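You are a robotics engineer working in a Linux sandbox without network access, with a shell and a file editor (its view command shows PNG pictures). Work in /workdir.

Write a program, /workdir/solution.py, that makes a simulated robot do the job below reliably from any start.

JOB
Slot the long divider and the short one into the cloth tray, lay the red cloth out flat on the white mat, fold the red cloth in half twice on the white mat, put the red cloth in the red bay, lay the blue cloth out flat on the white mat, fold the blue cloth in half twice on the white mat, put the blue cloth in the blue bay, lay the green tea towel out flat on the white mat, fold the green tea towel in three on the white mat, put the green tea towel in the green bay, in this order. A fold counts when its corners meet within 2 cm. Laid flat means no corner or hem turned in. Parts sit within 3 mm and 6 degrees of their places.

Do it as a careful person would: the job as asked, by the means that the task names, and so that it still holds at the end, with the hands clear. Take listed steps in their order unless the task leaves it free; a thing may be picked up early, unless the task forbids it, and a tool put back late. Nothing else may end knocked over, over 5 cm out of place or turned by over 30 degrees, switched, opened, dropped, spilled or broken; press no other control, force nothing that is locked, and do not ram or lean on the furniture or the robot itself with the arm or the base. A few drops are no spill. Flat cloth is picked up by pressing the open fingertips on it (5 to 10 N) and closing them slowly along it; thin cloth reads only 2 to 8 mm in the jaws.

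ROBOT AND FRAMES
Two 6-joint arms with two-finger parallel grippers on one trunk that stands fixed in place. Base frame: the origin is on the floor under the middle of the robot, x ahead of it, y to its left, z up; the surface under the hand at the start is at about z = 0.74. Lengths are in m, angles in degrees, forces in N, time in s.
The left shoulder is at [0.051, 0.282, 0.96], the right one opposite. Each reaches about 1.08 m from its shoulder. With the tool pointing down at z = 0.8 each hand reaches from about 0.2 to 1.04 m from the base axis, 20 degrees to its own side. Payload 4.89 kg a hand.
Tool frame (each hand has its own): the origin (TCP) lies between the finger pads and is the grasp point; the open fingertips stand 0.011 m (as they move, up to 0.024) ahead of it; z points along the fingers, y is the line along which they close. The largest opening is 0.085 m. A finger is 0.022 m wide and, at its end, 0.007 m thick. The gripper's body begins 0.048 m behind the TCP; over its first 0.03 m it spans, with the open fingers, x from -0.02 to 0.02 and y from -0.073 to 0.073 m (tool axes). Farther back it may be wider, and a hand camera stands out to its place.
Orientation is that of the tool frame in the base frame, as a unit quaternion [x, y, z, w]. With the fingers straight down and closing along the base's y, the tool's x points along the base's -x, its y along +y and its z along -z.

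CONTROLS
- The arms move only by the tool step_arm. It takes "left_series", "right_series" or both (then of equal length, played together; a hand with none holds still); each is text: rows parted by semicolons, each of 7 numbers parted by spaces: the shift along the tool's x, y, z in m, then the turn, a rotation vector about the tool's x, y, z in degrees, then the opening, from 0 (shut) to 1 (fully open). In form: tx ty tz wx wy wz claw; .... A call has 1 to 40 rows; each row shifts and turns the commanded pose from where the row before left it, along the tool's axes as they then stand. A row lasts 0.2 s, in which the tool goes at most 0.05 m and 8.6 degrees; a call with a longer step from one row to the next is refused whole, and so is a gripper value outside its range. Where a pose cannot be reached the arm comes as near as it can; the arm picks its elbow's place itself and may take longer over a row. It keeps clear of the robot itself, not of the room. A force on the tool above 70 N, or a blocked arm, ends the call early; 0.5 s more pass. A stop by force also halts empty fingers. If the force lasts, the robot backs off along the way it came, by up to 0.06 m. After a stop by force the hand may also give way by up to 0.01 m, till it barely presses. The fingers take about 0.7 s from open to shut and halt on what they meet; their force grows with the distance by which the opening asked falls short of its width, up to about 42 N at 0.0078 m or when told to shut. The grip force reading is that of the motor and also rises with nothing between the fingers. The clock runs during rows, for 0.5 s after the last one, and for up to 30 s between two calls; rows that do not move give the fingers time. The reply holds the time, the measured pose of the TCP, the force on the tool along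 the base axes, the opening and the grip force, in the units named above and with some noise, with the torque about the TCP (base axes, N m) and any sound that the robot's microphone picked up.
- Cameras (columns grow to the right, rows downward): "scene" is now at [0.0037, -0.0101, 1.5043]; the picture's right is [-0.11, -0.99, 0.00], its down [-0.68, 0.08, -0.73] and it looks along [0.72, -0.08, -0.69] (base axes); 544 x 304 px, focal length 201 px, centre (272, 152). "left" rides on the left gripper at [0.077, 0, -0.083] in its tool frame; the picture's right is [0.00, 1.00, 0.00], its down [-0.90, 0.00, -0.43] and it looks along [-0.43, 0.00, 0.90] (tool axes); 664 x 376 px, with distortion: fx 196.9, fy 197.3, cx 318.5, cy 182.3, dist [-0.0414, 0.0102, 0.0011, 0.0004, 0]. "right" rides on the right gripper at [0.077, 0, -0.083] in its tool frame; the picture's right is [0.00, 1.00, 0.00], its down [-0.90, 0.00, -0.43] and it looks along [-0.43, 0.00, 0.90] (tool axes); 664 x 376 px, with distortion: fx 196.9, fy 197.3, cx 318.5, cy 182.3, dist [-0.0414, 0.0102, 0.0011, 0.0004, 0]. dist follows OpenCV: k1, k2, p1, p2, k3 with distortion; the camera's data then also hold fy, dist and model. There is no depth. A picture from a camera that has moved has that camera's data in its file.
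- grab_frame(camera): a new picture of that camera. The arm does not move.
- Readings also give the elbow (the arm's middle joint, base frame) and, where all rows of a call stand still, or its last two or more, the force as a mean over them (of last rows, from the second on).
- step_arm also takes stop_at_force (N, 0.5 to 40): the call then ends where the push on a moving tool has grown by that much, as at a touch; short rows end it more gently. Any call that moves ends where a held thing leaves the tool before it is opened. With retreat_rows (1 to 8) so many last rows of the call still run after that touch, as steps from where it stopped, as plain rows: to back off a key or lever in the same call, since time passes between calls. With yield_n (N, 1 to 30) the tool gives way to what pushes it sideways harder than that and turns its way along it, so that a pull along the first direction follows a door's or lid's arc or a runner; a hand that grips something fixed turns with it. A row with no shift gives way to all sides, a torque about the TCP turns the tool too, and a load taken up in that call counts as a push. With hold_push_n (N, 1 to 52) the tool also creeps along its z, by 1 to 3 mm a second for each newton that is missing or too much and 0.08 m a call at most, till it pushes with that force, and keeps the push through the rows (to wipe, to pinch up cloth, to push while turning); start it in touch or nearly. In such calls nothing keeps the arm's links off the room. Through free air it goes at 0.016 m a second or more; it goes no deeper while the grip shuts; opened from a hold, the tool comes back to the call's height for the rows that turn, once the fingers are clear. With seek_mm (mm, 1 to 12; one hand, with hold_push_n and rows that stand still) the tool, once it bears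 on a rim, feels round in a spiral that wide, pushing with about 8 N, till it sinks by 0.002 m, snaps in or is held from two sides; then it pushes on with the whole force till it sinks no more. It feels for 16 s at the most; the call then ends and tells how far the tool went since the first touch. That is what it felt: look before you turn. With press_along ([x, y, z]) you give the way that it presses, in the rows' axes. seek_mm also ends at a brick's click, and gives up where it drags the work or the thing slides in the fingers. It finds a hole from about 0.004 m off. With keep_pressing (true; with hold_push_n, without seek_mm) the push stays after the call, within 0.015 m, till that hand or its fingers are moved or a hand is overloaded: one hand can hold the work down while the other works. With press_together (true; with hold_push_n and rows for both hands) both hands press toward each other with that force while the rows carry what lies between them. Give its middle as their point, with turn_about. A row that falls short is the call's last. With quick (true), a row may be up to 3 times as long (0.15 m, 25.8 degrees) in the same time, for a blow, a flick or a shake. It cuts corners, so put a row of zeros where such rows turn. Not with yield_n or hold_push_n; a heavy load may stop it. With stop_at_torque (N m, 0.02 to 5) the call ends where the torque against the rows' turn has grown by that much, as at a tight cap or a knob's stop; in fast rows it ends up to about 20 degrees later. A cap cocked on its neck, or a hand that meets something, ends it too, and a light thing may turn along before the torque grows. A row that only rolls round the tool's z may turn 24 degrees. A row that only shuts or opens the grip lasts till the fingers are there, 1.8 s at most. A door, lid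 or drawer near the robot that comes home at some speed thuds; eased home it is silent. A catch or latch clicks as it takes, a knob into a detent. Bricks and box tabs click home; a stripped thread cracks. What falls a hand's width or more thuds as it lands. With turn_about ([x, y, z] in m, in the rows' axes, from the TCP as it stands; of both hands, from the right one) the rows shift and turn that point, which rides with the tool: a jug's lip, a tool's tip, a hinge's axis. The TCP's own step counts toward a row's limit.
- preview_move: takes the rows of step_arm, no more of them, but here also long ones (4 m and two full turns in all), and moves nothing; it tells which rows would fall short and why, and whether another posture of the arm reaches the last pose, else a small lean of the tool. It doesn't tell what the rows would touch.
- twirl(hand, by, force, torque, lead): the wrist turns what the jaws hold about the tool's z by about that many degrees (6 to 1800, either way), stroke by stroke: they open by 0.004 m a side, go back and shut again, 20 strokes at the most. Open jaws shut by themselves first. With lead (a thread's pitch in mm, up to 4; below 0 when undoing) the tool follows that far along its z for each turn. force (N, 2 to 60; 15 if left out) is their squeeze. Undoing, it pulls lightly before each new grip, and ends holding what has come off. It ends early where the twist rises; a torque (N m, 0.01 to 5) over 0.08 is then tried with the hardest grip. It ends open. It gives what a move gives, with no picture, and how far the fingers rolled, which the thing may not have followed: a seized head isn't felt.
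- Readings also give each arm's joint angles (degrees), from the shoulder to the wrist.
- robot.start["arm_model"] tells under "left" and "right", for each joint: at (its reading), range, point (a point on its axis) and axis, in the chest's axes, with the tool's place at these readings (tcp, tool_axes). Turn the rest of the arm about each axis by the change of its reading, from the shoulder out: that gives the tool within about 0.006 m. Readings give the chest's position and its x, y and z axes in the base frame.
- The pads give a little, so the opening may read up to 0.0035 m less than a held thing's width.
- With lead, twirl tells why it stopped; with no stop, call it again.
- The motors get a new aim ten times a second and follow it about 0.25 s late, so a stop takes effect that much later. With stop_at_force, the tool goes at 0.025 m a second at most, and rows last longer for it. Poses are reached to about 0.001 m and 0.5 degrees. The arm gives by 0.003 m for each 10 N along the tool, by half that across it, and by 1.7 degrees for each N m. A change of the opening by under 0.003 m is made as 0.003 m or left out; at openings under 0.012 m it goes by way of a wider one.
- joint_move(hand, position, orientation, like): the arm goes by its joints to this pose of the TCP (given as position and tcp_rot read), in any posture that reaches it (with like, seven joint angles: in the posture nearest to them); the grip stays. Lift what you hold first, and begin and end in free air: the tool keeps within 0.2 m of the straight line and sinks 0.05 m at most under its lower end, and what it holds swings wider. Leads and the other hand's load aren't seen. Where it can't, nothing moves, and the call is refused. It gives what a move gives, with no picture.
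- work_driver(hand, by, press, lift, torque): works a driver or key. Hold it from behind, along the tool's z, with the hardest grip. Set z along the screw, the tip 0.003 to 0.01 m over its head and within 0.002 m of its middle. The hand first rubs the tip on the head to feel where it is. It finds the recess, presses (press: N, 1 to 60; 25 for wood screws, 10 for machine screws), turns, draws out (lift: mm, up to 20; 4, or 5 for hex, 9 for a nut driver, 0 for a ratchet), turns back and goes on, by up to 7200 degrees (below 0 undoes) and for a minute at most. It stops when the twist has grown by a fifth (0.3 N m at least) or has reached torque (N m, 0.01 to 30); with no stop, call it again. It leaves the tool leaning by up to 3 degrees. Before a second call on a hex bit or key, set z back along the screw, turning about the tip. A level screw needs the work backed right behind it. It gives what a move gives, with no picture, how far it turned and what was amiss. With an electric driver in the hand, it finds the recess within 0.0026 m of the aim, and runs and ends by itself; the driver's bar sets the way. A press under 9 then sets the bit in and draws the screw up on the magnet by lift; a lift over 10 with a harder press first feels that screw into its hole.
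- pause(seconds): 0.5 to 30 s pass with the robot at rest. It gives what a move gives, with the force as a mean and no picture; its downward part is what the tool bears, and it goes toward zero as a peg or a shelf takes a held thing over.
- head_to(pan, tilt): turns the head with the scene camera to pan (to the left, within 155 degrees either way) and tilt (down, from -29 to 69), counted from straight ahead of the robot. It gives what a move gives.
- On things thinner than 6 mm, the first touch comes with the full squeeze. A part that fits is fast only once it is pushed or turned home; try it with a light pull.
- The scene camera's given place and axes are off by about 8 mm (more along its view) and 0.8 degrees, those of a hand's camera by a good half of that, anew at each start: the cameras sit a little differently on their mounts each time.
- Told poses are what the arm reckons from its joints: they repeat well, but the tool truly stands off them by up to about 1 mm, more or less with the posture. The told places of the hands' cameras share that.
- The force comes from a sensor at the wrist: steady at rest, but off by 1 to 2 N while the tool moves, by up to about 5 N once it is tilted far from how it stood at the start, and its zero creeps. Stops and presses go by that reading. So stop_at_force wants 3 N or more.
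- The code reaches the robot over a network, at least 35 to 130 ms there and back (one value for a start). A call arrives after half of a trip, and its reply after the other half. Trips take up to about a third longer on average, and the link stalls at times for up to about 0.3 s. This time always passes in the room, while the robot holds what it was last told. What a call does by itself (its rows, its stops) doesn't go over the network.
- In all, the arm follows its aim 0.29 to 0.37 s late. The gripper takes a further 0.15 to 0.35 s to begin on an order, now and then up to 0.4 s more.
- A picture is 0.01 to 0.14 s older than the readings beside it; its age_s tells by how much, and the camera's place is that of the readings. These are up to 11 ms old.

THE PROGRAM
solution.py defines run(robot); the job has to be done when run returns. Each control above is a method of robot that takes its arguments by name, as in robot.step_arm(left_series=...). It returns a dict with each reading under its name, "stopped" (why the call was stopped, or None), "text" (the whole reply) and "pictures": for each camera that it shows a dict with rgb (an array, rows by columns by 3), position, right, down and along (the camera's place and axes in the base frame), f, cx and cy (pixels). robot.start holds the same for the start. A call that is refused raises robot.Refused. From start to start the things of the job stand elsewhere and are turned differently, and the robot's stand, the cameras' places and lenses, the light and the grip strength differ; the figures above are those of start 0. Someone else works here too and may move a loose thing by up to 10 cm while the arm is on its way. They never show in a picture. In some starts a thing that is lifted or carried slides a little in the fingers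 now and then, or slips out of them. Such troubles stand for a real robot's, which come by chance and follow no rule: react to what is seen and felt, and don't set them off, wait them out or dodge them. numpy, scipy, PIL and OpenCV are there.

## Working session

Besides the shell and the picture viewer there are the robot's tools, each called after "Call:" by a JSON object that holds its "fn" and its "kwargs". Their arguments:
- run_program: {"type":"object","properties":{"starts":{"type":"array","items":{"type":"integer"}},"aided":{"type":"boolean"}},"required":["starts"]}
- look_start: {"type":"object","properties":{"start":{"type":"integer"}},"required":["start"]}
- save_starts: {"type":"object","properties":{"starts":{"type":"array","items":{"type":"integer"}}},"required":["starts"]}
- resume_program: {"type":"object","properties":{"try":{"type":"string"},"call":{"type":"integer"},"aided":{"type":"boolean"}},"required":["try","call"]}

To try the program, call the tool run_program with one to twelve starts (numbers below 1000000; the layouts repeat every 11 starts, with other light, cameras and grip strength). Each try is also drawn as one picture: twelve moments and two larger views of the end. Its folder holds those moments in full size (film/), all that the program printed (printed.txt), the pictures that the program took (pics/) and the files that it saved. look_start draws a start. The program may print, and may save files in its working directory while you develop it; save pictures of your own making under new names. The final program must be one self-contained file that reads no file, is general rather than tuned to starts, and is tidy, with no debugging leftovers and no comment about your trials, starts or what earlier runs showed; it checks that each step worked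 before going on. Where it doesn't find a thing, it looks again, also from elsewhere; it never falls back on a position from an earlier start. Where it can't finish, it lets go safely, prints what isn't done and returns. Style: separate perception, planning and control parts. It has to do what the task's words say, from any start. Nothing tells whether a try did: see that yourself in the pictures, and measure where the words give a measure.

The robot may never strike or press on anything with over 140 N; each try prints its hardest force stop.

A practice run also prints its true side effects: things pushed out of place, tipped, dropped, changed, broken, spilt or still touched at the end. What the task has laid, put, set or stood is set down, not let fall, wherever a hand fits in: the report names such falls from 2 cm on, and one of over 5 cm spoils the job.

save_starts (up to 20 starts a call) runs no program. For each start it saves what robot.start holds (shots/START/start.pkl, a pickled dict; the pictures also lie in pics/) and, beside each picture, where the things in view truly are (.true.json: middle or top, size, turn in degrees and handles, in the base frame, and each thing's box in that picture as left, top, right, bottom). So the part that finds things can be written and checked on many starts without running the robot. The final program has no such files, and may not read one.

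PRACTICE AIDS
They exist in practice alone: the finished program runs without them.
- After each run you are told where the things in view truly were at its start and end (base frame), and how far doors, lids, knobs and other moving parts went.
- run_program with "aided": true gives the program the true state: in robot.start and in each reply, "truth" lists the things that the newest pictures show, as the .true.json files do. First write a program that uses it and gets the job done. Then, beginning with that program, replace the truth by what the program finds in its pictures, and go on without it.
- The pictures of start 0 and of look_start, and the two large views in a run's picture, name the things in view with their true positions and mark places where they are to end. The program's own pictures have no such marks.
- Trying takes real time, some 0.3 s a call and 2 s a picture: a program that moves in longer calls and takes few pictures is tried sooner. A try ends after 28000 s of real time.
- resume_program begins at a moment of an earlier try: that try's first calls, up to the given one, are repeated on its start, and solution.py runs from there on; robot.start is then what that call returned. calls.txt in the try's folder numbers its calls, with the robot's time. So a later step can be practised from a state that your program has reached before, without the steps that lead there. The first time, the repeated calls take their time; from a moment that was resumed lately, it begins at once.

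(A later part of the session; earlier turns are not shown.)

```bash
cd /workdir; cat dev/p3c_rim.py dev/p3d_strategy.py
```

```text
# --- Cloth taken by its faces at the table's edge -----------------------------------

JUT = 0.025                             # how far cloth is slid out over the table's edge
SCOOP_CLAW, SLIP_CLAW = 0.5, 0.23


@dataclass
class Clasp:
    """How a hand takes cloth by its faces: the fingers swung left by splay in its plane, the camera to one side."""
    side: str
    splay: float
    camera: float

    def attitude(self, yaw, pitch):
        """For cloth that runs from the fingers along yaw and down by pitch."""
        return turn(UP, yaw) @ swung((90 - pitch, 0)) @ turn([1, 0, 0], self.splay) @ tool_down(self.camera)

    def pose(self, tip, yaw, pitch, claw=0.0):
        """The pose in which the tip of the lower finger is at this place."""
        R = self.attitude(yaw, pitch)
        return Pose(tip - finger_reach(claw) * R[:, 2] + np.sign(R[2, 1]) * claw * MAX_OPENING / 2 * R[:, 1], R)


@dataclass
class EdgeMove:
    """The hands' poses that bring the lower fingers under a jutting end, scoop it up, lay it down and slip off it."""
    approach: list
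    scoop: list
    course: list
    slip: list

    @classmethod
    def of(cls, tracks):
        poses = [dict(zip(tracks, both)) for both in zip(*tracks.values())]
        return cls(poses[:4], poses[4:7], poses[7:-2], poses[-2:])


class EdgePlanner:
    """Plans folds, turns and the way into a bay for cloth whose near end juts out over the table's edge."""

    # Ways of a hand: how far ahead and how high as shares of its whole run, and the share of its whole swing.
    ARC = ((0.04, 0.115, 0.1), (0.2, 0.276, 0.35), (0.42, 0.386, 0.6), (0.6, 0.368, 0.75), (0.8, 0.248, 0.9), (0.94, 0.1, 0.98))
    LOOP = ((0.07, 0.2, 0.25), (0.07, 0.55, 0.5), (-0.05, 0.85, 0.6), (-0.2, 0.85, 0.65), (-0.2, 0.53, 0.65), (0.05, 0.52, 0.7),
            (0.35, 0.48, 0.8), (0.6, 0.27, 0.9), (0.85, 0.06, 1.0))

    def __init__(self, reach, bench):
        self.reach, self.bench = reach, bench

    def can_take(self, side, poses):
        """Whether the arm can take all these poses with nothing but its fingers near the table."""
        for pose in poses:
            posture = self.reach.arms[side].posture(pose)
            x, _, z = posture.balls[5:-1].T
            room = np.hypot(np.maximum(self.bench.edge_x - x, 0), np.maximum(z - TABLE_Z, 0)) - posture.radii[5:-1]
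            if room.min() < 0.002 or not self.reach.fits(side, pose):
                return False
        return True

    def scooping(self, clasp, end, yaw):
        """(pitch, place of the shut fingertips, poses) for scooping up the end at this place, or None.

        The lower finger rises close to the table and draws back a little, for it would push a hem over if it went ahead.
        """
        for pitch in range(10, 45, 5):
            x = self.bench.edge_x - 0.002 - 0.011 * abs(clasp.attitude(yaw, pitch)[0, 0])
            poses = [clasp.pose(np.array([x - back, end[1], TABLE_Z + up]), yaw, pitch + steeper, claw)
                     for back, up, steeper, claw in ((0.03, 0.09, 25, SCOOP_CLAW), (0.045, 0.02, 0, SCOOP_CLAW),
                                                     (0.04, -0.028, 0, SCOOP_CLAW), (0.0, -0.028, 0, SCOOP_CLAW),
                                                     (0.003, -0.008, 0, SCOOP_CLAW), (0.003, 0.001, 0, SCOOP_CLAW),
                                                     (0.003, 0.003, 0, 0.0))]
            if self.can_take(clasp.side, poses):
                return pitch, np.array([x - 0.003, end[1]]), poses
        return None

    def carrying(self, side, near, far, way, least):
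        """(cost, poses) for one hand to scoop up a place of the near end and lay it on another, pitched by least or more."""
        yaw, ahead, z = bearing(far - near), unit(far - near), self.bench.mat_z
        for splay in range(-45, 46, 15):
            clasp = Clasp(side, splay, 90 if side == "right" else -90)

            def steepest(place, up, most):
                for pitch in np.arange(most, min(most, least) - 1, -5):
                    R = clasp.attitude(yaw, pitch)
                    low = 0.007 + 0.011 * abs(R[2, 0]) + 0.014 * abs(R[2, 1]) * (pitch > 90)
                    pose = clasp.pose(at_height(place, z + max(up, low)), yaw, pitch)
                    if self.can_take(side, [pose]):
                        return pitch, pose
                return None

            if scoop := self.scooping(clasp, near, yaw):
                low, start, poses = scoop
                run = far - near - (start - near) * 2
                if (landed := steepest(start + run, 0.0, 125)) and (off := steepest(far + 0.019 * ahead, 0.0, landed[0])):
                    swing = max(landed[0], 105) - low
                    course = [steepest(start + share * run, 0.008 + up * length(run), low + swung * swing) for share, up, swung in way]
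                    away = self.reach.lean(side, off[1].raised(0.06))
                    if all(course) and away:
                        yield (((low - 10) / 20) ** 2 + ((125 - landed[0]) / 25) ** 2 + (splay / 45) ** 2,
                               poses + [pose for _, pose in course + [landed, off]] + [away])

    def taking_over(self, corners, middle, along, way, least):
        """The EdgeMove with which both hands lay the near hem round this middle and along this direction, or None."""
        near, half = (corners[0] + corners[1]) / 2, (corners[1] - corners[0]) / 2
        span = length(half) - 0.018
        options = itertools.product(*(self.carrying(side, near + aside * unit(half), middle + aside * unit(along), way, least)
                                      for side, aside in zip(SIDES, (-span, span))))
        for (_, left), (_, right) in sorted(options, key=lambda both: both[0][0] + both[1][0]):
            if all(self.reach.apart(dict(zip(SIDES, both))) > 0.022 for both in zip(left, right)):
                return EdgeMove.of({"left": left, "right": right})
        return None

    def folding_over(self, corners):
        """The EdgeMove that lays the near end of a cloth on its far end, or None."""
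        middle = (corners[2] + corners[3]) / 2 - 0.004 * unit(corners[2] - corners[1])
        return self.taking_over(corners, middle, corners[2] - corners[3], self.ARC, 85)

    def turning_over(self, corners, centre, depth):
        """The EdgeMove that lifts a cloth by its near hem and draws it, upside down, up over the table's edge; or None."""
        ahead = heading(self.bench.yaw)[:2]
        return self.taking_over(corners, centre + (depth / 2 - 0.008) * ahead, -left_of(ahead), self.LOOP, 55)

    def laying_in(self, clasp, end, yaw, pitch, hang, drag):
        """The poses that let cloth which hangs from the fingers touch down and draw it out flat up to this end."""
        way = [(hang + drag - 0.008, hang + PLATE_HEIGHT + 0.02), (hang + drag - 0.008, hang + 0.004)]
        way += [(hang * (share - 0.35 * min(share, 1 - share)) + drag * share ** 2, hang * share) for share in (0.7, 0.35)]
        poses = [clasp.pose(end + run * heading(yaw) + height * UP, yaw, pitch) for run, height in way + [(0.0, 0.018)]]
        poses += [poses[-1].backed(0.03), poses[-1].backed(0.04).raised(0.06)]
        return [self.reach.lean(clasp.side, pose, 0.006) or pose for pose in poses[:2]] + poses[2:]

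    def into_bay(self, corners, aside, bay, draws):
        """The EdgeMove that takes a cloth, held this far left of its middle, to a bay, or None.

        draws gives, for each bearing in which it may come to run from the fingers, how far it is dragged there.
        """
        near_left, near_right, far_right, far_left = corners
        middle, run = (near_left + near_right) / 2, (far_left + far_right - near_left - near_right) / 2
        near, yaw, options = middle + aside * left_of(unit(run)), bearing(run), []
        for splay, camera in itertools.product(range(-45, 46, 15), (-90, 90)):
            clasp = Clasp("right", splay, camera)
            if scoop := self.scooping(clasp, near, yaw):
                options += [(((scoop[0] - 10) / 25) ** 2 + (splay / 45) ** 2 + ((pitch - 60) / 25) ** 2 + rank, clasp, scoop, draw, pitch)
                            for pitch in (60, 70, 80, 90) for rank, draw in enumerate(draws)]
        for _, clasp, (low, start, poses), draw, pitch in sorted(options, key=lambda option: option[0]):
            hang = length(run) - length(start - near)
            lying = bay @ Pose(np.zeros(3), turn(UP, draw))
            fall = self.laying_in(clasp, lying @ [length(run) / 2 - hang + 0.008, aside, 0], bearing(lying.R[:, 0]), pitch, hang, draws[draw])
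            rise = [clasp.pose(at_height(start + ahead * run, TABLE_Z + up), yaw, tilt) for ahead, up, tilt in
                    ((0.08, 0.35 * hang, low + 15), (0.3, 0.9 * hang, 60), (0.45, hang + PLATE_HEIGHT + 0.025, 65))]
            if self.can_take("right", rise + fall):
                idle = {"left": self.reach.rest_pose("left")}
                way = self.reach.way(dict(idle, right=rise[-1]), {"right": fall[0]}, 0.02)
                if way:
                    return EdgeMove.of({"right": poses + rise + [point["right"] for point in way] + fall[1:]})
        return None


# --- Spreading -----------------------------------------------------------------------

NEARLY_FLAT, FLAT = 0.78, 0.93      # shares of a cloth's area that its outline covers
HEM_DRAWS = {0: 0.0, 25: 0.7, -25: 0.7, -90: 0.9, 90: 1.0, 180: 1.0}
CORNER_DRAWS = {-90: 0.0, -60: 0.3, -120: 0.3, 90: 0.5, 0: 0.8}


@dataclass
class Turnover:
    """A cloth is taken by the faces of the hem that looks this way, and is laid out upside down."""
    facing: np.ndarray


class Spreading:
    """Chooses, round by round, what is done next to a cloth that does not yet lie flat in its place."""

    def __init__(self, planner, cloth, chance):
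        self.planner, self.cloth, self.chance = planner, cloth, chance
        self.history = []       # how open the cloth lay in each round
        self.stale = 0          # rounds since it last lay more open
        self.set_down = []      # where the hands last let go of it
        self.missed = []        # where pinches have caught nothing since then
        self.layered = False    # whether a hand then held several layers
        self.remedies = 0       # how many remedies were tried on its flaws since they last grew less
        self.flawed = np.inf    # the summed depth of those flaws
        self.shifts = 0

    def lifted(self, places, layered):
        self.set_down, self.layered = places, layered
        self.missed, self.remedies, self.flawed, self.shifts = [], 0, np.inf, 0

    def next_step(self, outline, others):
        """A Move, Turnover, Comb or Slide, or None if the cloth lies flat on the mat; others are the other cloths' outlines."""
        cloth, planner, openness = self.cloth, self.planner, self.cloth.openness(outline)
        self.stale = 0 if openness > max(self.history[-3:], default=0.0) + 0.03 else self.stale + 1
        self.history.append(openness)
        corners = outline.quad()
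        askew, centre = planner.askew(corners, cloth), planner.place_for(cloth)
        if openness < NEARLY_FLAT or (abs(askew) > 30 and not cloth.square):
            return self.lift(outline, others)
        leeway = np.interp(sum(past > FLAT - 0.03 for past in self.history), [8, 24], [0, 0.008])
        flaws = find_flaws(outline, cloth.size, leeway)
        if flaws or openness < FLAT - 4 * leeway:
            return self.remedy(outline, flaws) or self.lift(outline, others)
        if planner.bench.on_mat(outline.points, 0.002 + 0.003 * self.shifts).all():
            return None
        self.shifts += 1
        return self.shifts < 4 and planner.shifting(corners, centre, askew) or self.lift(outline, others)

    def remedy(self, outline, flaws):
        """The next way to undo the deepest flaw that pinches no new crease into the cloth, or None."""
        flawed = sum(flaw.depth for flaw in flaws)
        if flawed < self.flawed - 0.012:
            self.remedies, self.flawed = 0, flawed
        for remedy in self.order()[self.remedies:] if flaws else ():
            self.remedies += 1
            if step := remedy(outline, sorted(flaws, key=lambda flaw: -flaw.depth)):
                return step
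        return None

    def order(self):
        return self.turnover, self.overhang, self.comb, self.turnover

    def turnover(self, outline, flaws):
        """The Turnover by the soundest hem that lets the deepest flaw trail over the table's edge, or None."""
        corners, options = outline.quad(), []
        for side, end in zip(corners, np.roll(corners, -1, axis=0)):
            facing = -left_of(unit(end - side))
            spin = abs(wrap(bearing(facing) - 180))
            leads = [unit(flaw.at - outline.centre) @ facing for flaw in flaws]
            held = max(flaw.depth * (lead > 0.3) for flaw, lead in zip(flaws, leads))
            if leads[0] < -0.3 and held < 0.026 and (self.cloth.square or spin < 35):
                options.append((held / 0.015 + spin / 180, Turnover(facing)))
        return min(options, key=lambda option: option[0])[1] if options else None

    def overhang(self, outline, flaws):
        return self.planner.overhanging(outline.quad(), self.cloth, flaws[0])

    def comb(self, outline, flaws):
        return self.planner.combing(outline, flaws[0])

    def holds(self, outline, others):
        """The holds worth trying; the longer the cloth has not opened, the more chance has a say in their promise."""
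        cloth, openness = self.cloth, self.history[-1]
        heaped = openness < 0.33 or not self.planner.bench.on_mat(outline.centre, 0.02)
        pinch = DEEP_PINCH if len(self.missed) > 1 else HEM_PINCH
        if self.layered and self.stale and not self.missed and self.chance.random() < 0.5:
            pinch = TOP_PINCH
        holds = corner_holds(outline, cloth, 1.0 if heaped else 0.02 * (1 + self.stale * (openness < NEARLY_FLAT)))
        holds += hem_holds(outline, cloth, pinch) if self.set_down or not heaped else []
        for hold in holds:
            def among(places):
                return [any(length(place - other) < 0.04 for other in places) for place in hold.places]

            hold.promise *= 0.15 ** all(among(self.set_down)) * 0.5 ** sum(among(self.missed))
            room = min((length(place - other.nearest(place)) for place in hold.places for other in others), default=1.0)
            hold.promise *= np.interp(room, [0.03, 0.06], [0.05, 1.0])
            hold.promise *= 0.5 if openness > NEARLY_FLAT and hold.drop > cloth.size[1] else 1.0
            hold.promise *= np.exp(self.chance.normal(0, 0.1 + 0.1 * min(self.stale, 8)))
        return sorted(holds, key=lambda hold: -hold.promise)

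    def courses(self, hold, outline):
        draws = HEM_DRAWS if hold.kind == "hem" else CORNER_DRAWS
        return list(self.planner.laying(hold, outline.centre, self.planner.place_for(self.cloth), draws))

    def lift(self, outline, others):
        """The Move that promises most for lifting the cloth and laying it out anew."""
        best, worth = None, 0.0
        for hold in self.holds(outline, others):
            if hold.promise <= worth:
                break
            move = self.planner.fit(hold, self.courses(hold, outline), tries=2)
            if move and hold.promise * np.exp(-0.3 * move.cost) > worth:
                best, worth = move, hold.promise * np.exp(-0.3 * move.cost)
        if best is None:
            raise Setback(f"no hold on the {self.cloth.name} is within reach")
        return best
```

```bash
cd /workdir; cat dev/p5_cloth.py
```

```text
PIN_PRESS, COMB_PIN_PRESS, COMB_PRESS, SLIDE_PRESS = 14.0, 8.0, -3.0, 6.0      # below 0 the fingertips stay off the table
LEAST_OPENING = {1: 0.0006, 2: 0.0022, 3: 0.00285, 4: 0.0034}                   # what so many layers read in the jaws


class ClothHands:
    """What the hands do with cloth: pinch it, take it along a course, comb it and slide it."""

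    def __init__(self, hands, mover):
        self.hands, self.mover = hands, mover

    def holding(self, sides, layers=1):
        return all(self.hands.opening(side) > LEAST_OPENING[layers] for side in sides)

    def close_along(self, spots, push, pinch, outward):
        """The rows with which hands that touch the cloth press on it and close along it.

        The press is eased before the last squeeze, which could otherwise drive the cloth into the mat.
        """
        rows, claws = {}, np.linspace(pinch.claw, 0.1, max(3, int(pinch.claw / 0.08)))
        for side, pose in spots.items():
            sway = 0.0013 * unit(pose.R[:, 0] * [1, 1, 0])
            rises = np.diff(finger_reach(claws)) * abs(pose.R[2, 2])
            closing = [(at_height(-outward * pinch.slide / len(rises), rise), claw) for rise, claw in zip(rises, claws[1:])]
            closing += [(0 * UP, 0.1)] * 2
            rows[side] = [((push[side] - pinch.press) / ARM_STIFFNESS * UP, pinch.claw), (0 * UP, pinch.claw)]
            rows[side] += [(shift + sway * (-1) ** k, claw) for k, (shift, claw) in enumerate(closing)]
            rows[side] += [((pinch.press - 0.5) / ARM_STIFFNESS * UP - sway * (len(closing) % 2), 0.0), (0 * UP, 0.0)]
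        return rows

    def pinch(self, move, pin=None):
        """Pinches up the hold of a move, while another hand may press down at pin; True if each hand then holds cloth."""
        spots, pinch = move.rig.spots, move.hold.pinch
        push = self.mover.touch({**spots, **(pin or {})}, pinch.claw)
        for side in pin or ():
            self.hands.nudge({side: [((push[side] - PIN_PRESS) / ARM_STIFFNESS * UP, pinch.claw)]})
        self.hands.nudge(self.close_along(spots, push, pinch, move.hold.outward))
        return self.holding(spots)

    def let_go(self, sides, claw=0.6):
        away = {side: self.hands.pose(side).backed(0.06) for side in sides}
        self.hands.move({side + "_claw": claw for side in sides}, dict(rows=1), away)

    def follow(self, path, speed):
        """Takes the hands along a path; goes on with one hand if the other loses its hold. False if both have."""
        hands, first = self.hands, next(iter(path[0]))
        for _ in range(3):
            stopped = hands.move(*[dict(poses, speed=speed) for poses in path])
            if not any(self.holding([side]) for side in path[0]):
                return False
            if not stopped:
                break
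            path = path[nearest_leg([poses[first].p for poses in path], hands.pose(first).p):]
        return True

    def stretch(self, move, widest):
        """Draws the hands apart till the hem between them is taut; returns the Rig as it then is."""
        hands = self.hands
        taut = hands.move(dict(widest.poses(move.course.rise[-1]), speed=0.02), stop_at_force=3)
        return move.rig.widened(length((hands.pose("left").p - hands.pose("right").p)[:2]) - 0.004 * bool(taut))

    def lift_and_lay(self, move, widest):
        """Lifts a cloth, stretches it and lays it down; returns where it was let go and whether a hand held
        several layers, or None if it did not come up."""
        hands, rig, course = self.hands, move.rig, move.course
        if not (self.pinch(move) and self.follow(rig.path(course.rise), 0.18)):
            return self.let_go(rig.spots)
        layered = max(hands.opening(side) for side in rig.spots) > ONE_PLY
        if widest.span > rig.span + 0.004 and self.holding(rig.spots):
            rig = self.stretch(move, widest)
        self.follow(rig.path(course.fall) or move.rig.path(course.fall), 0.15)
        places = [hands.pose(side).p[:2] for side in rig.spots]
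        self.let_go(rig.spots)
        return places, layered

    def drape(self, move):
        """Lifts a cloth by a crease and lays it down folded; the fingers slip off the crease barely open."""
        hands, sides, reach = self.hands, move.rig.spots, self.mover.reach
        if not self.pinch(move):
            return self.let_go(sides, 0.45)
        self.follow(move.rig.path(move.course.rise + move.course.fall), 0.12)
        hands.move(dict(rows=1), {side + "_claw": 0.15 for side in sides})
        off, away = ({side: reach.lean(side, hands.pose(side).backed(0.035).raised(up), 0.006) or hands.pose(side).raised(up)
                      for side in sides} for up in (0.004, 0.07))
        hands.move(dict(off, speed=0.1), away)

    def part(self, move, pin):
        """Takes a cloth along a course while the other hand presses down at pin."""
        if self.pinch(move, pin):
            self.follow(move.rig.path(move.course.rise + move.course.fall), 0.12)
        self.let_go([*move.rig.spots, *pin], 0.4)

    def scoop_and_lay(self, move, layers):
        """Scoops up an end that juts out over the table's edge and lays it down elsewhere; False if a layer was not caught."""
        hands, sides = self.hands, list(move.approach[0])

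        def claws(claw):
            return {side + "_claw": claw for side in sides}

        if len(sides) == 1:
            self.mover.rest(other_side(*sides))
        self.mover.go(move.approach[0], **claws(SCOOP_CLAW))
        hands.move(*move.approach[1:-1], dict(move.approach[-1], speed=0.1), dict(rows=1))
        if all(length(hands.pose(side).p - pose.p) < 0.004 for side, pose in move.approach[-1].items()):
            hands.move(*[dict(poses, speed=0.05) for poses in move.scoop[:-1]], dict(move.scoop[-1], **claws(0.0), rows=6), dict(rows=3))
            if self.holding(sides, layers):
                self.follow(move.course, 0.12)
                hands.move(dict(rows=1), claws(SLIP_CLAW), dict(rows=1), dict(move.slip[0], speed=0.07), move.slip[1])
                return True
        hands.move(claws(SLIP_CLAW), {side: hands.pose(side).shifted([-0.04, 0, 0]) for side in sides}, move.approach[0])
        return False

    def comb(self, comb):
        hands, push = self.hands, self.mover.touch(comb.spots, 0.0)
        count, rows = int(length(comb.stroke) / 0.008), {}
        for side in comb.spots:
            press, stroke = (COMB_PRESS, comb.stroke) if side == comb.sweeper else (COMB_PIN_PRESS, 0 * UP)
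            rows[side] = [(shift, 0.0) for shift in [(push[side] - press) / ARM_STIFFNESS * UP, 0 * UP] + [stroke / count] * count]
        hands.nudge(rows, stop_at_force=25)
        hands.move({side: hands.pose(side).backed(0.06) for side in comb.spots})

    def slide(self, slide):
        hands, side = self.hands, slide.side
        self.mover.touch({side: slide.poses[0]}, 1.0)
        z = hands.pose(side).p[2]
        hands.move(*[{side: Pose(at_height(pose.p, z), pose.R), "speed": 0.1} for pose in slide.poses[1:]], dict(rows=1),
                   hold_push_n=SLIDE_PRESS)
        hands.move({side: hands.pose(side).raised(0.06)})

    def fish(self, side, above, goal):
        """Feels down from a pose for cloth at an unknown height, pinches it up and lowers it at goal."""
        hands = self.hands
        self.mover.rest(other_side(side))
        self.mover.go({side: above}, **{side + "_claw": STACK_PINCH.claw})
        hands.move({side: above.raised(TABLE_Z - above.p[2])}, stop_at_force=4)
        hands.nudge(self.close_along({side: above}, {side: 4.0}, STACK_PINCH, np.zeros(2)))
        if self.holding([side]):
            way = [above.raised(0.2), goal.raised(above.p[2] + 0.2 - goal.p[2]), goal]
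            self.follow([{side: self.mover.reach.lean(side, pose) or pose} for pose in way], 0.12)
        self.let_go([side], STACK_PINCH.claw)


ROUNDS = 70     # how often a cloth is looked at and handled to spread it before it is given up


class ClothHandler:
    """Spreads, folds and stows the cloths, looking after each step at what came of it."""

    def __init__(self, hands, mover, bench, tray):
        self.hands, self.mover, self.bench, self.tray = hands, mover, bench, tray
        self.reach, self.work = mover.reach, ClothHands(hands, mover)
        self.planner, self.edge = ClothPlanner(self.reach, bench), EdgePlanner(self.reach, bench)
        self.chance = np.random.default_rng(0)
        self.waiting = list(CLOTHS)     # the cloths that are not yet in their bays
        self.expected = None            # where the cloth in work should lie
        self.pictures = []
        self.rounds = 0

    def view(self, at):
        """Takes a picture with each hand from over this place."""
        goal = {}
        for side, aside in zip(SIDES, (0.135, -0.135)):
            for pull in (0.0, 0.06, 0.12, 0.2):
                place = at + [0, aside] + pull * unit(self.reach.arms[side].base[:2] - at)
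                goal[side] = self.reach.lean(side, Pose(at_height(place, self.bench.mat_z + 0.29), tool_down(0)))
                if goal[side] and length(yaw_and_tilt(goal[side].R)[1]) < 25:
                    break
        self.mover.go({s: pose or self.reach.rest_pose(s) for s, pose in goal.items()}, settle=True, left_claw=1, right_claw=1)
        self.pictures = [self.hands.look(side) for side in SIDES]

    def outline_of(self, cloth, near, layers=1):
        """The outline of a cloth outside the tray in the newest pictures, or None."""
        to_tray = self.tray.pose.inverse()
        return find_outline(self.pictures, cloth.colour, near, self.bench.mat_z + 0.002 + LAYER * layers,
                            lambda points: abs(to_tray @ points)[..., :2].max(axis=-1) < TRAY_HALF + 0.003)

    def find(self, cloth, layers=1):
        """The outline of a cloth, looked for where it is expected, then round the mat, and at last in the tray."""
        places = [self.bench.mat + shift for shift in ([0, 0.32], [0, 0], [0, 0.5], [0.18, 0.15])]
        for at in places if self.expected is None else [self.expected] + places:
            for _ in range(3):
                self.view(at)
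                outline = self.outline_of(cloth, at, layers)
                if outline is None or (outline.whole and length(outline.centre - at) < 0.13):
                    break
                at = np.maximum(outline.centre, [self.bench.edge_x + 0.08, -np.inf])
            if outline:
                self.expected = np.maximum(outline.centre, [self.bench.edge_x + 0.08, -np.inf])
                return outline
        self.fetch_from_tray(cloth)
        raise Setback(f"the {cloth.name} was not found")

    def in_the_way(self, cloth, outline, other):
        """Whether another cloth lies where this one is worked, or touches it and so may be caught in it."""
        inside = abs(self.bench.local(other.points) - self.bench.local(self.planner.place_for(cloth))) < np.flip(cloth.size) / 2
        touching = min(length(point - outline.nearest(point)) for point in other.points[::4]) < 0.008
        return touching or inside.all(axis=1).any()

    def make_room(self, cloth, outline, others):
        """Takes another cloth that is in the way off to the left; returns whether there was one."""
        for name, other in others.items():
            park = self.bench.mat + [-0.04, 0.33 if name == self.waiting[1].name and len(others) > 1 else 0.44]
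            plan = self.in_the_way(cloth, outline, other) and self.planner.parting(outline, other, park)
            if plan:
                self.work.part(*plan)
                return True
        return False

    def spread(self, cloth):
        """Lays a cloth out flat on the mat; returns its outline."""
        spreading, partings = Spreading(self.planner, cloth, self.chance), 0
        while self.rounds < ROUNDS:
            self.rounds += 1
            outline = self.find(cloth)
            others = {c.name: seen for c in self.waiting if c is not cloth and (seen := self.outline_of(c, outline.centre))}
            if spreading.set_down and self.make_room(cloth, outline, others):
                partings += 1
                if partings > 3:
                    raise Impasse(f"the {cloth.name} is caught in another cloth and does not come free")
                continue
            step = spreading.next_step(outline, list(others.values()))
            if step is None:
                return outline
            if isinstance(step, Comb):
                self.work.comb(step)
                continue
            if isinstance(step, Slide):
                self.work.slide(step)
            elif isinstance(step, Turnover):
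                self.turn_over(cloth, outline, step.facing)
            elif laid := self.work.lift_and_lay(step, self.planner.widest(step, cloth.size[0] - 0.02)):
                spreading.lifted(*laid)
                partings = 0
            else:
                spreading.missed += step.hold.places
                continue
            self.expected = self.planner.place_for(cloth)
        raise Setback(f"the {cloth.name} does not come to lie flat")

    def present(self, cloth, outline, layers, facing, jut=JUT):
        """Slides a cloth till the side that faces this way juts out over the table's edge; returns its corners or None."""
        corners, area = facing_first(outline.quad(), facing), outline.area
        depths = side_lengths(corners)[[3, 1]]
        for _ in range(4):
            juts = self.bench.edge_x - corners[:2, 0] - jut
            if -0.008 < juts.min() and juts.max() < 0.012:
                return corners
            slide = self.planner.presenting(corners, layers, jut)
            if slide is None:
                break
            self.work.slide(slide)
            self.expected = slide.poses[-1].p[:2]
            outline = self.find(cloth, layers)
            if abs(outline.area / area - 0.98) > 0.1:
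                break
            corners = undrooped(outline.quad(), depths)
        return None

    def turn_over(self, cloth, outline, facing):
        """Takes a cloth by the faces of one hem and lays it out anew."""
        corners = self.present(cloth, outline, 1, facing)
        if corners is not None:
            if move := self.edge.turning_over(corners, self.planner.place_for(cloth), cloth.size[1]):
                self.work.scoop_and_lay(move, 1)

    def fold_in_half(self, cloth, outline, before, after, facing):
        """Lays the end of a cloth that faces this way on its other end; returns its outline."""
        for attempt in range(3):
            corners = self.present(cloth, outline, before.layers, facing, JUT + 0.003 * attempt)
            move = corners is not None and self.edge.folding_over(corners)
            if not move:
                break
            self.work.scoop_and_lay(move, before.layers)
            self.expected = corners[2:].mean(axis=0) - [0.06, 0]
            outline, facing = self.find(cloth, after.layers), heading(180)
            if after.fits(outline):
                return outline
            if not before.fits(outline, 0.003):
                break
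        raise Setback(f"a fold of the {cloth.name} went amiss")

    def fold_in_three(self, cloth, outline):
        """Lays a long cloth in three layers with one pleat; returns its outline."""
        for _ in range(4):
            if move := self.planner.pleating(outline.quad()):
                self.work.drape(move)
            elif slide := self.planner.handier(outline.quad()):
                self.work.slide(slide)
            outline = self.find(cloth, 3)
            if cloth.shapes[1].fits(outline):
                return outline
            if not cloth.shapes[0].fits(outline) or find_flaws(outline, cloth.size, 0.005):
                break
        raise Setback(f"the fold of the {cloth.name} went amiss")

    def fold(self, cloth, outline):
        """Folds a flat cloth; a square's four corners come to lie far right. Returns its outline."""
        if not cloth.square:
            return self.fold_in_three(cloth, outline)
        flat, halved, quartered = cloth.shapes
        outline = self.fold_in_half(cloth, outline, flat, halved, heading(180))
        return self.fold_in_half(cloth, outline, halved, quartered, heading(-90))

    def look_into_bay(self, cloth):
        """The outline of what lies of a cloth in and round its bay, seen from straight above, or None."""
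        bay = self.tray.bay(cloth.colour)
        self.pictures = self.mover.look_at("right", bay.p, [0, 20, -20, 45, -45], distance=0.3, steepness=88)
        return self.pictures and find_outline(self.pictures, cloth.colour, bay.p, bay.p[2] + 0.006)

    def fetch_from_tray(self, cloth):
        """Takes a cloth that lies in or on the tray back to the mat."""
        self.mover.rest("left")
        outline = self.look_into_bay(cloth)
        if outline and outline.area > 1.6 * np.prod(LABEL_SIZE):
            above = self.planner.over_tray(outline, self.tray.pose)
            if above is None:
                raise Impasse(f"the {cloth.name} lies badly in the tray and cannot be reached")
            self.expected = self.bench.mat
            self.work.fish("right", above, Pose(at_height(self.bench.mat, self.bench.mat_z + 0.06), above.R))

    def stow(self, cloth, outline):
        """Puts a folded cloth into its bay; a square is held near its corners, so that these stay together."""
        facing, aside, draws = (heading(0), 0.025, {0: 0.008, -90: 0.008}) if cloth.square else (heading(180), 0.0, {90: 0.065, -90: 0.022})
        shape = cloth.shapes[-1]
        for attempt in range(4):
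            corners = self.present(cloth, outline, shape.layers, facing, JUT + 0.005 * (attempt + 1))
            if corners is None:
                break
            self.mover.rest("left")
            self.tray.look([c.colour for c in self.waiting])
            move = self.edge.into_bay(corners, aside, self.tray.bay(cloth.colour), draws)
            if move is None:
                raise Setback(f"the {cloth.colour} bay is out of reach")
            if self.work.scoop_and_lay(move, shape.layers):
                stowed = self.look_into_bay(cloth)
                if stowed and lies_in_bay(stowed, cloth, self.tray.bay(cloth.colour)):
                    return
                self.fetch_from_tray(cloth)
                break
            outline, facing = self.find(cloth, shape.layers), heading(180)
            if not shape.fits(outline, 0.003):
                break
        raise Setback(f"the {cloth.name} did not come to lie folded in its bay")

    def put_away(self, cloth):
        """Spreads, folds and stows one cloth, beginning anew where a step goes amiss."""
        self.expected, self.rounds, troubles = None, 0, []
        while self.rounds < ROUNDS and len(troubles) < 10:
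            try:
                self.stow(cloth, self.fold(cloth, self.spread(cloth)))
                return self.waiting.remove(cloth)
            except Impasse:
                raise
            except Setback as setback:
                troubles.append(setback)
                self.regroup(setback)
        raise troubles[-1]

    def regroup(self, setback):
        low = [side for side in SIDES if self.hands.pose(side).p[2] < TABLE_Z + 0.12 or self.hands.claw[side] < 0.1]
        if low:
            self.work.let_go(low)
```

```bash
cd /workdir; cat dev/p2b_cloth.py dev/p4_ctl.py dev/p4b_mover.py
```

```text
# --- Cloth ---------------------------------------------------------------------------

FREE_ROWS = 195     # a hand's picture shows no part of its own open gripper above this row


def unhidden(picture):
    """Where a hand's picture is not covered by its own black gripper."""
    bright = cv2.GaussianBlur(picture.rgb.max(axis=2), (0, 0), 1.0)
    tinted = np.maximum.reduce([colour_score(picture.rgb, c) for c in ("red", "green", "blue")]) > 1
    hidden = (bright < 110) & ~tinted
    hidden[:FREE_ROWS] = False
    hidden = cv2.morphologyEx(hidden.astype(np.uint8), cv2.MORPH_OPEN, np.ones((5, 5), np.uint8))
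    return cv2.dilate(hidden, np.ones((7, 7), np.uint8)) == 0


def colour_map(pictures, colour, grid, z):
    """The colour's score on a level plane: the least of the pictures that show a place, 0 where none does."""
    points = grid.points(z)
    scores = [np.where(p.sample(unhidden(p), points) > 0.99, p.sample(colour_score(p.rgb, colour), points), np.inf)
              for p in pictures]
    score = np.min(scores, axis=0)
    return np.where(np.isfinite(score), score, 0.0), np.isfinite(score)


@dataclass
class Vertex:
    """A place where an outline turns left, by so many degrees."""
    index: int
    at: np.ndarray
    turn: float

    @property
    def likeness(self):
        """From 0 to 1, how likely it is one of the cloth's own corners."""
        return float(np.interp(self.turn, [30, 45, 70, 110], [0.1, 0.3, 0.8, 1.0]))


class Outline:
    """The outline of a cloth seen from above, as points 1 mm apart that run anticlockwise."""

    def __init__(self, mask, grid, whole):
        self.mask, self.grid, self.whole = mask, grid, whole
        contour = max(cv2.findContours(mask.astype(np.uint8), cv2.RETR_EXTERNAL, cv2.CHAIN_APPROX_NONE)[0], key=len)
        points = ndimage.gaussian_filter1d(grid.to_world(contour[:, 0]), 1.5, axis=0, mode="wrap")
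        if cv2.contourArea(points.astype(np.float32), oriented=True) < 0:
            points = points[::-1]
        points = np.vstack([points, points[:1]])
        run = np.r_[0, np.cumsum(np.linalg.norm(np.diff(points, axis=0), axis=1))]
        marks = np.arange(0, run[-1], 0.001)
        self.points = np.stack([np.interp(marks, run, points[:, k]) for k in (0, 1)], -1)
        self.area = float(mask.sum()) * grid.cell ** 2
        self.centre = grid.to_world(np.argwhere(mask).mean(axis=0)[::-1])

    def point(self, index):
        return self.points[index % len(self.points)]

    def stretch(self, first, last):
        """The points from one index to another, going round."""
        return self.point(first + np.arange((last - first) % len(self.points) + 1))

    def nearest(self, xy):
        return self.points[np.argmin(np.linalg.norm(self.points - xy, axis=1))]

    def covers(self, xy):
        return self.grid.pick(self.mask, xy)

    def inner(self, depth):
        """Places 4 mm apart that lie at least this deep inside, or else the deepest."""
        deep = ndimage.distance_transform_edt(self.mask)[::4, ::4] * self.grid.cell
        return self.grid.to_world(4 * np.argwhere(deep >= min(depth, deep.max()))[:, ::-1])

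    def vertices(self):
        def turning(step):
            ahead, behind = ((way * (np.roll(self.points, -way * step, axis=0) - self.points)) @ [1, 1j] for way in (1, -1))
            return np.angle(ahead / behind, deg=True)

        wide = turning(22)
        sharp = wide + 0.5 * turning(9)
        peaks = (sharp == ndimage.maximum_filter1d(sharp, 41, mode="wrap")) & (wide > 28)
        return [Vertex(int(k), self.points[k], float(wide[k])) for k in np.flatnonzero(peaks)]

    def box(self):
        """The corners, anticlockwise, of the smallest rectangle round the outline."""
        corners = cv2.boxPoints(cv2.minAreaRect(self.points.astype(np.float32) * 1000)).astype(float) / 1000
        return corners if left_of(corners[1] - corners[0]) @ (corners[2] - corners[1]) > 0 else corners[::-1]

    def quad(self):
        """The four corners, anticlockwise, of the straight-sided shape that fits the outline best."""
        corners = self.box()
        for _ in range(2):
            along = unit(np.roll(corners, -1, axis=0) - corners)
            nearest = np.argmin([abs((self.points - c) @ left_of(u)) for c, u in zip(corners, along)], axis=0)
            lines = []
            for k in range(4):
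                part = self.points[nearest == k]
                part = part[len(part) // 10:] if len(part) > 10 else corners[[k, (k + 1) % 4]]
                fit = cv2.fitLine((part * 1000).astype(np.float32), cv2.DIST_HUBER, 0, 0.01, 0.01)[:, 0].astype(float)
                lines.append((fit[2:] / 1000, fit[:2] if abs(fit[:2] @ along[k]) > 0.9 else along[k]))
            corners = np.array([p + u * ((q - p) @ left_of(v)) / (u @ left_of(v))
                                for (p, u), (q, v) in zip(lines[-1:] + lines[:-1], lines)])
        return corners


def find_outline(pictures, colour, near, z, shun=None):
    """The largest patch of this colour around a place, leaving out the places that shun tells; None if there is none."""
    grid = Grid(near, 0.3, 0.001)
    score, seen = colour_map(pictures, colour, grid, z)
    mask = score > 1
    if shun is not None:
        mask &= ~shun(grid.points(z))
    mask = cv2.morphologyEx(mask.astype(np.uint8), cv2.MORPH_CLOSE, np.ones((3, 3), np.uint8))
    labels, count = ndimage.label(ndimage.binary_fill_holes(mask))
    if count == 0:
        return None
    index = np.arange(1, count + 1)
    areas = ndimage.sum(mask, labels, index) * grid.cell ** 2
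    away = np.linalg.norm(np.array(ndimage.center_of_mass(labels > 0, labels, index)) - grid.count / 2, axis=1) * grid.cell
    best = int(np.argmax(areas * np.exp(-(away / 0.2) ** 2)))
    if areas[best] < 0.003:
        return None
    mask = labels == best + 1
    seen[[0, -1]] = seen[:, [0, -1]] = False
    rim = cv2.dilate(mask.astype(np.uint8), np.ones((5, 5), np.uint8)) > 0
    return Outline(mask, grid, whole=(rim & ~mask & ~seen).sum() < 25)


def side_lengths(corners):
    return np.linalg.norm(np.roll(corners, -1, axis=0) - corners, axis=1)


def long_side_first(corners):
    return np.roll(corners, -int(side_lengths(corners) @ [1, -1, 1, -1] < 0), axis=0)


def facing_first(corners, direction):
    """The corners, anticlockwise, beginning with the side that faces this way."""
    sides = unit(np.roll(corners, -1, axis=0) - corners)
    return np.roll(corners, -int(np.argmax(sides @ left_of(direction))), axis=0)


def near_side_first(corners):
    """The corners in the order near left, near right, far right, far left."""
    return facing_first(corners, heading(180))


def undrooped(corners, depths):
    """The corners, near side first, of a cloth whose left and right sides are this long, as if its near end did not droop."""
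    corners = near_side_first(corners)
    far = corners[[3, 2]]
    return np.vstack([far + unit(corners[:2] - far) * depths[:, None], corners[2:]])


def long_bearing(corners):
    a, b, c, d = long_side_first(corners)
    return bearing(b - a + c - d)


@dataclass
class Flaw:
    """A place where a nearly flat cloth falls short of its rectangle by depth: a corner or hem is turned in, or pleated."""
    kind: str
    at: np.ndarray
    outward: np.ndarray
    depth: float


def find_flaws(outline, size, leeway=0.0):
    """The flaws of a cloth that should lie as a rectangle of this size (long, short)."""
    box, full, flaws = long_side_first(outline.box()), np.tile(size, 2), []
    along = unit(np.roll(box, -1, axis=0) - box)
    tips = outline.points[np.argmax(outline.points @ (np.roll(along, 1, axis=0) - along).T, axis=0)]
    sides = along * full[:, None]
    misses = box.mean(axis=0) + (np.roll(sides, 1, axis=0) - sides) / 2 - tips
    short = full - side_lengths(tips) > 0.02 + leeway
    for k, (tip, miss) in enumerate(zip(tips, misses)):
        if any(short[side] and length(miss) > 0.7 * length(misses[other]) for side, other in ((k - 1, k - 1), (k, k - 3))):
            flaws.append(Flaw("corner", tip, unit(miss), length(miss)))
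        marks = np.linspace(tip, tips[k - 3], 13)[2:-2]
        dents = [length(mark - outline.nearest(mark)) * (not outline.covers(mark)) for mark in marks]
        if max(dents) > 0.009 + leeway:
            flaws.append(Flaw("hem", outline.nearest(marks[np.argmax(dents)]), -left_of(along[k]), max(dents)))
    return flaws


def lies_as(outline, size, over):
    """Whether a cloth covers a rectangle of this size (long, short) and nothing sticks out by more than over."""
    excess = side_lengths(long_side_first(outline.box()))[:2] - size
    return excess.max() < over and excess.min() > -0.02 and outline.area > 0.86 * size[0] * size[1]

# ======================================================================================
# Control
# ======================================================================================

ROW_SHIFT, ROW_TURN, ROW_TIME, MAX_ROWS = 0.048, 8.4, 0.2, 40
ARM_STIFFNESS = 3300.0      # N for each m that the tool is pressed down


class Hands:
    """The two arms: turns poses into rows, plays them and keeps the newest readings."""

    def __init__(self, robot):
        self.robot = robot
        self.state = dict(robot.start)
        self.claw = {s: min(1.0, self.opening(s) / MAX_OPENING) for s in SIDES}
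        self.mount = {s: None for s in SIDES}

    def pose(self, side):
        return Pose(np.array(self.state[side + "_position"], float),
                    Rotation.from_quat(self.state[side + "_tcp_rot"]).as_matrix())

    def poses(self):
        return {side: self.pose(side) for side in SIDES}

    def opening(self, side):
        return float(self.state[side + "_opening"])

    def force(self, side):
        return np.array(self.state[side + "_force"], float)

    def torque(self, side):
        return np.array(self.state[side + "_ft_torque"], float)

    def call(self, control, **arguments):
        try:
            reply = getattr(self.robot, control)(**arguments)
        except self.robot.Refused as refusal:
            raise Setback(f"the robot refused a move: {refusal}") from None
        self.state.update(reply)
        return reply

    def look(self, camera):
        return Picture(self.call("grab_frame", camera=camera)["pictures"][camera], self.mount.get(camera))

    def wait(self, seconds):
        self.call("pause", seconds=seconds)

    def play(self, tracks, **options):
        """Plays, for each hand, a list of (pose, claw) with one entry a row; returns why it stopped, or None."""
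        rows = {}
        for side, track in tracks.items():
            here, rows[side] = self.pose(side), []
            for pose, claw in track:
                step = here.inverse() @ pose
                spin = Rotation.from_matrix(step.R).as_rotvec(degrees=True)
                rows[side].append(" ".join(f"{v:.5f}" for v in (*step.p, *spin, np.clip(claw, 0, 1))))
                here = pose
        count = len(next(iter(rows.values())))
        for first in range(0, count, MAX_ROWS):
            series = {side + "_series": "; ".join(r[first:first + MAX_ROWS]) for side, r in rows.items()}
            reply = self.call("step_arm", **series, **options)
            for side, track in tracks.items():
                self.claw[side] = track[min(first + MAX_ROWS, count) - 1][1]
            if reply["stopped"]:
                return reply["stopped"]
        return None

    def move(self, *legs, **options):
        """Moves through legs; each is a dict of a pose and a claw ("left", "left_claw", ...), "speed" or "rows"."""
        sides = [s for s in SIDES if any(s in leg or s + "_claw" in leg for leg in legs)]
        here = {s: (self.pose(s), self.claw[s]) for s in sides}
        tracks = {s: [] for s in sides}
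        stride = 2.9 if options.get("quick") else 1.0
        for leg in legs:
            goal = {s: (leg.get(s, here[s][0]), leg.get(s + "_claw", here[s][1])) for s in sides}
            shift = min(ROW_SHIFT * stride, leg.get("speed", 1.0) * ROW_TIME)
            count = max(leg.get("rows", 1), *(int(np.ceil(max(
                length(goal[s][0].p - here[s][0].p) / shift,
                here[s][0].angle_to(goal[s][0]) / (ROW_TURN * stride)))) for s in sides))
            for s in sides:
                (a, claw_a), (b, claw_b) = here[s], goal[s]
                tracks[s] += [(a.towards(b, k / count), claw_a + (claw_b - claw_a) * k / count)
                              for k in range(1, count + 1)]
            here = goal
        return self.play(tracks, **options)

    def nudge(self, steps, **options):
        """Plays, for each hand, rows of (shift in the base frame, claw), counted from the commanded pose."""
        tracks = {}
        for side, rows in steps.items():
            shifts = np.cumsum([shift for shift, _ in rows], axis=0)
            tracks[side] = [(self.pose(side).shifted(shift), claw) for shift, (_, claw) in zip(shifts, rows)]
        return self.play(tracks, **options)


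class Mover:
    """Planned motion of the hands through free air."""

    def __init__(self, hands, reach):
        self.hands, self.reach = hands, reach

    def legs(self, goal, start=None, **extra):
        points = self.reach.route(start or self.hands.poses(), goal)
        if points is None:
            raise Setback("there is no free way for the hands")
        return [dict(point, **extra) for point in points]

    def go(self, goal, settle=False, **extra):
        stopped = self.hands.move(*self.legs(goal, **extra), *[dict(rows=2)] * settle)
        if stopped:
            raise Setback(f"a move was cut short: {stopped}")

    def rest(self, *sides):
        self.go({side: self.reach.rest_pose(side) for side in sides})

    def look_at(self, side, target, bearings, **how):
        """A list with a picture of the target from this hand, or an empty one if it has no place to look from."""
        pose = self.reach.viewpoint(side, target, bearings, self.hands.pose(other_side(side)), **how)
        if pose is None:
            return []
        self.go({side: pose}, settle=True, **{side + "_claw": 1.0})
        return [self.hands.look(side)]

    def touch(self, spots, claw, slack=0.0):
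        """Brings the fingertips down on their spots, whose height may be off by slack; returns how hard each hand then presses."""
        hands, still = self.hands, np.zeros(3)
        above = {s: self.reach.lean(s, pose.backed(0.05).raised(0.04), 0.004) or pose.backed(0.05) for s, pose in spots.items()}
        if len(spots) == 1:
            self.rest(other_side(*spots))
        hands.move(*self.legs(above, **{s + "_claw": claw for s in spots}), {s: p.backed(0.05) for s, p in spots.items()},
                   dict({s: p.raised(0.012 + slack) for s, p in spots.items()}, speed=0.12), dict(rows=4))
        zero = {s: hands.force(s)[2] for s in spots}
        sink = {s: spots[s].p - hands.pose(s).p + (slack + 0.0001) * UP for s in spots}
        for _ in range(5 + int(2000 * slack)):
            hands.nudge({s: [(0.7 * sink[s], claw), (0.3 * sink[s], claw)] + [(still, claw)] * 3 for s in spots})
            push = {s: hands.force(s)[2] - zero[s] for s in spots}
            sink = {s: -0.001 * UP * (push[s] < 1.0) for s in spots}
            if min(push.values()) >= 1.0:
                break
        return push


def mat_views(hands, mover, bench):
    """Pictures of the mat from several sides and heights, for each hand."""
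    reach, views = mover.reach, {side: [] for side in SIDES}
    mover.rest("left")
    for side in SIDES[::-1]:
        base = reach.arms[side].base[:2]
        out = unit(bench.mat - base)
        radius = min(length(bench.mat - base) - 0.02, 0.82)
        for yaw, height, tilt, back, aside in ((-115, 0.30, 0, 0, 0), (-45, 0.13, 0, 0, -0.12), (-20, 0.15, 0, 0, 0.12),
                                               (20, 0.26, 28, 0.1, 0), (115, 0.2, 0, 0, 0)):
            place = at_height(base + (radius - back) * out + [0, aside], bench.mat_z + height)
            pose = reach.lean(side, Pose(place, tilted(reach.outward(side, place) + yaw, tilt * out)))
            if pose:
                mover.go({side: pose}, settle=True, **{side + "_claw": 1.0})
                views[side].append(hands.look(side))
        mover.rest(side)
    return views


def survey(hands, mover):
    """Finds the mat from high above, then calibrates the hands' cameras on it; returns the Bench."""
    for aside in (None, 0.0, -0.12, 0.12):
        if aside is not None:
            mover.go({side: Pose(np.array([0.55, aside + y, 1.1]), tool_down(0)) for side, y in zip(SIDES, (0.15, -0.2))})
        bench = find_mat([hands.look(side) for side in SIDES])
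        if bench is None:
            continue
        mover.reach.wall_y = bench.mat[1] - WALL_FROM_MAT
        mounts, bench, misfit = calibrate(mat_views(hands, mover, bench), bench)
        if misfit < 0.001:
            hands.mount = mounts
            mover.reach.wall_y = bench.mat[1] - WALL_FROM_MAT
            return bench
    raise Setback("the white mat was not found")
```

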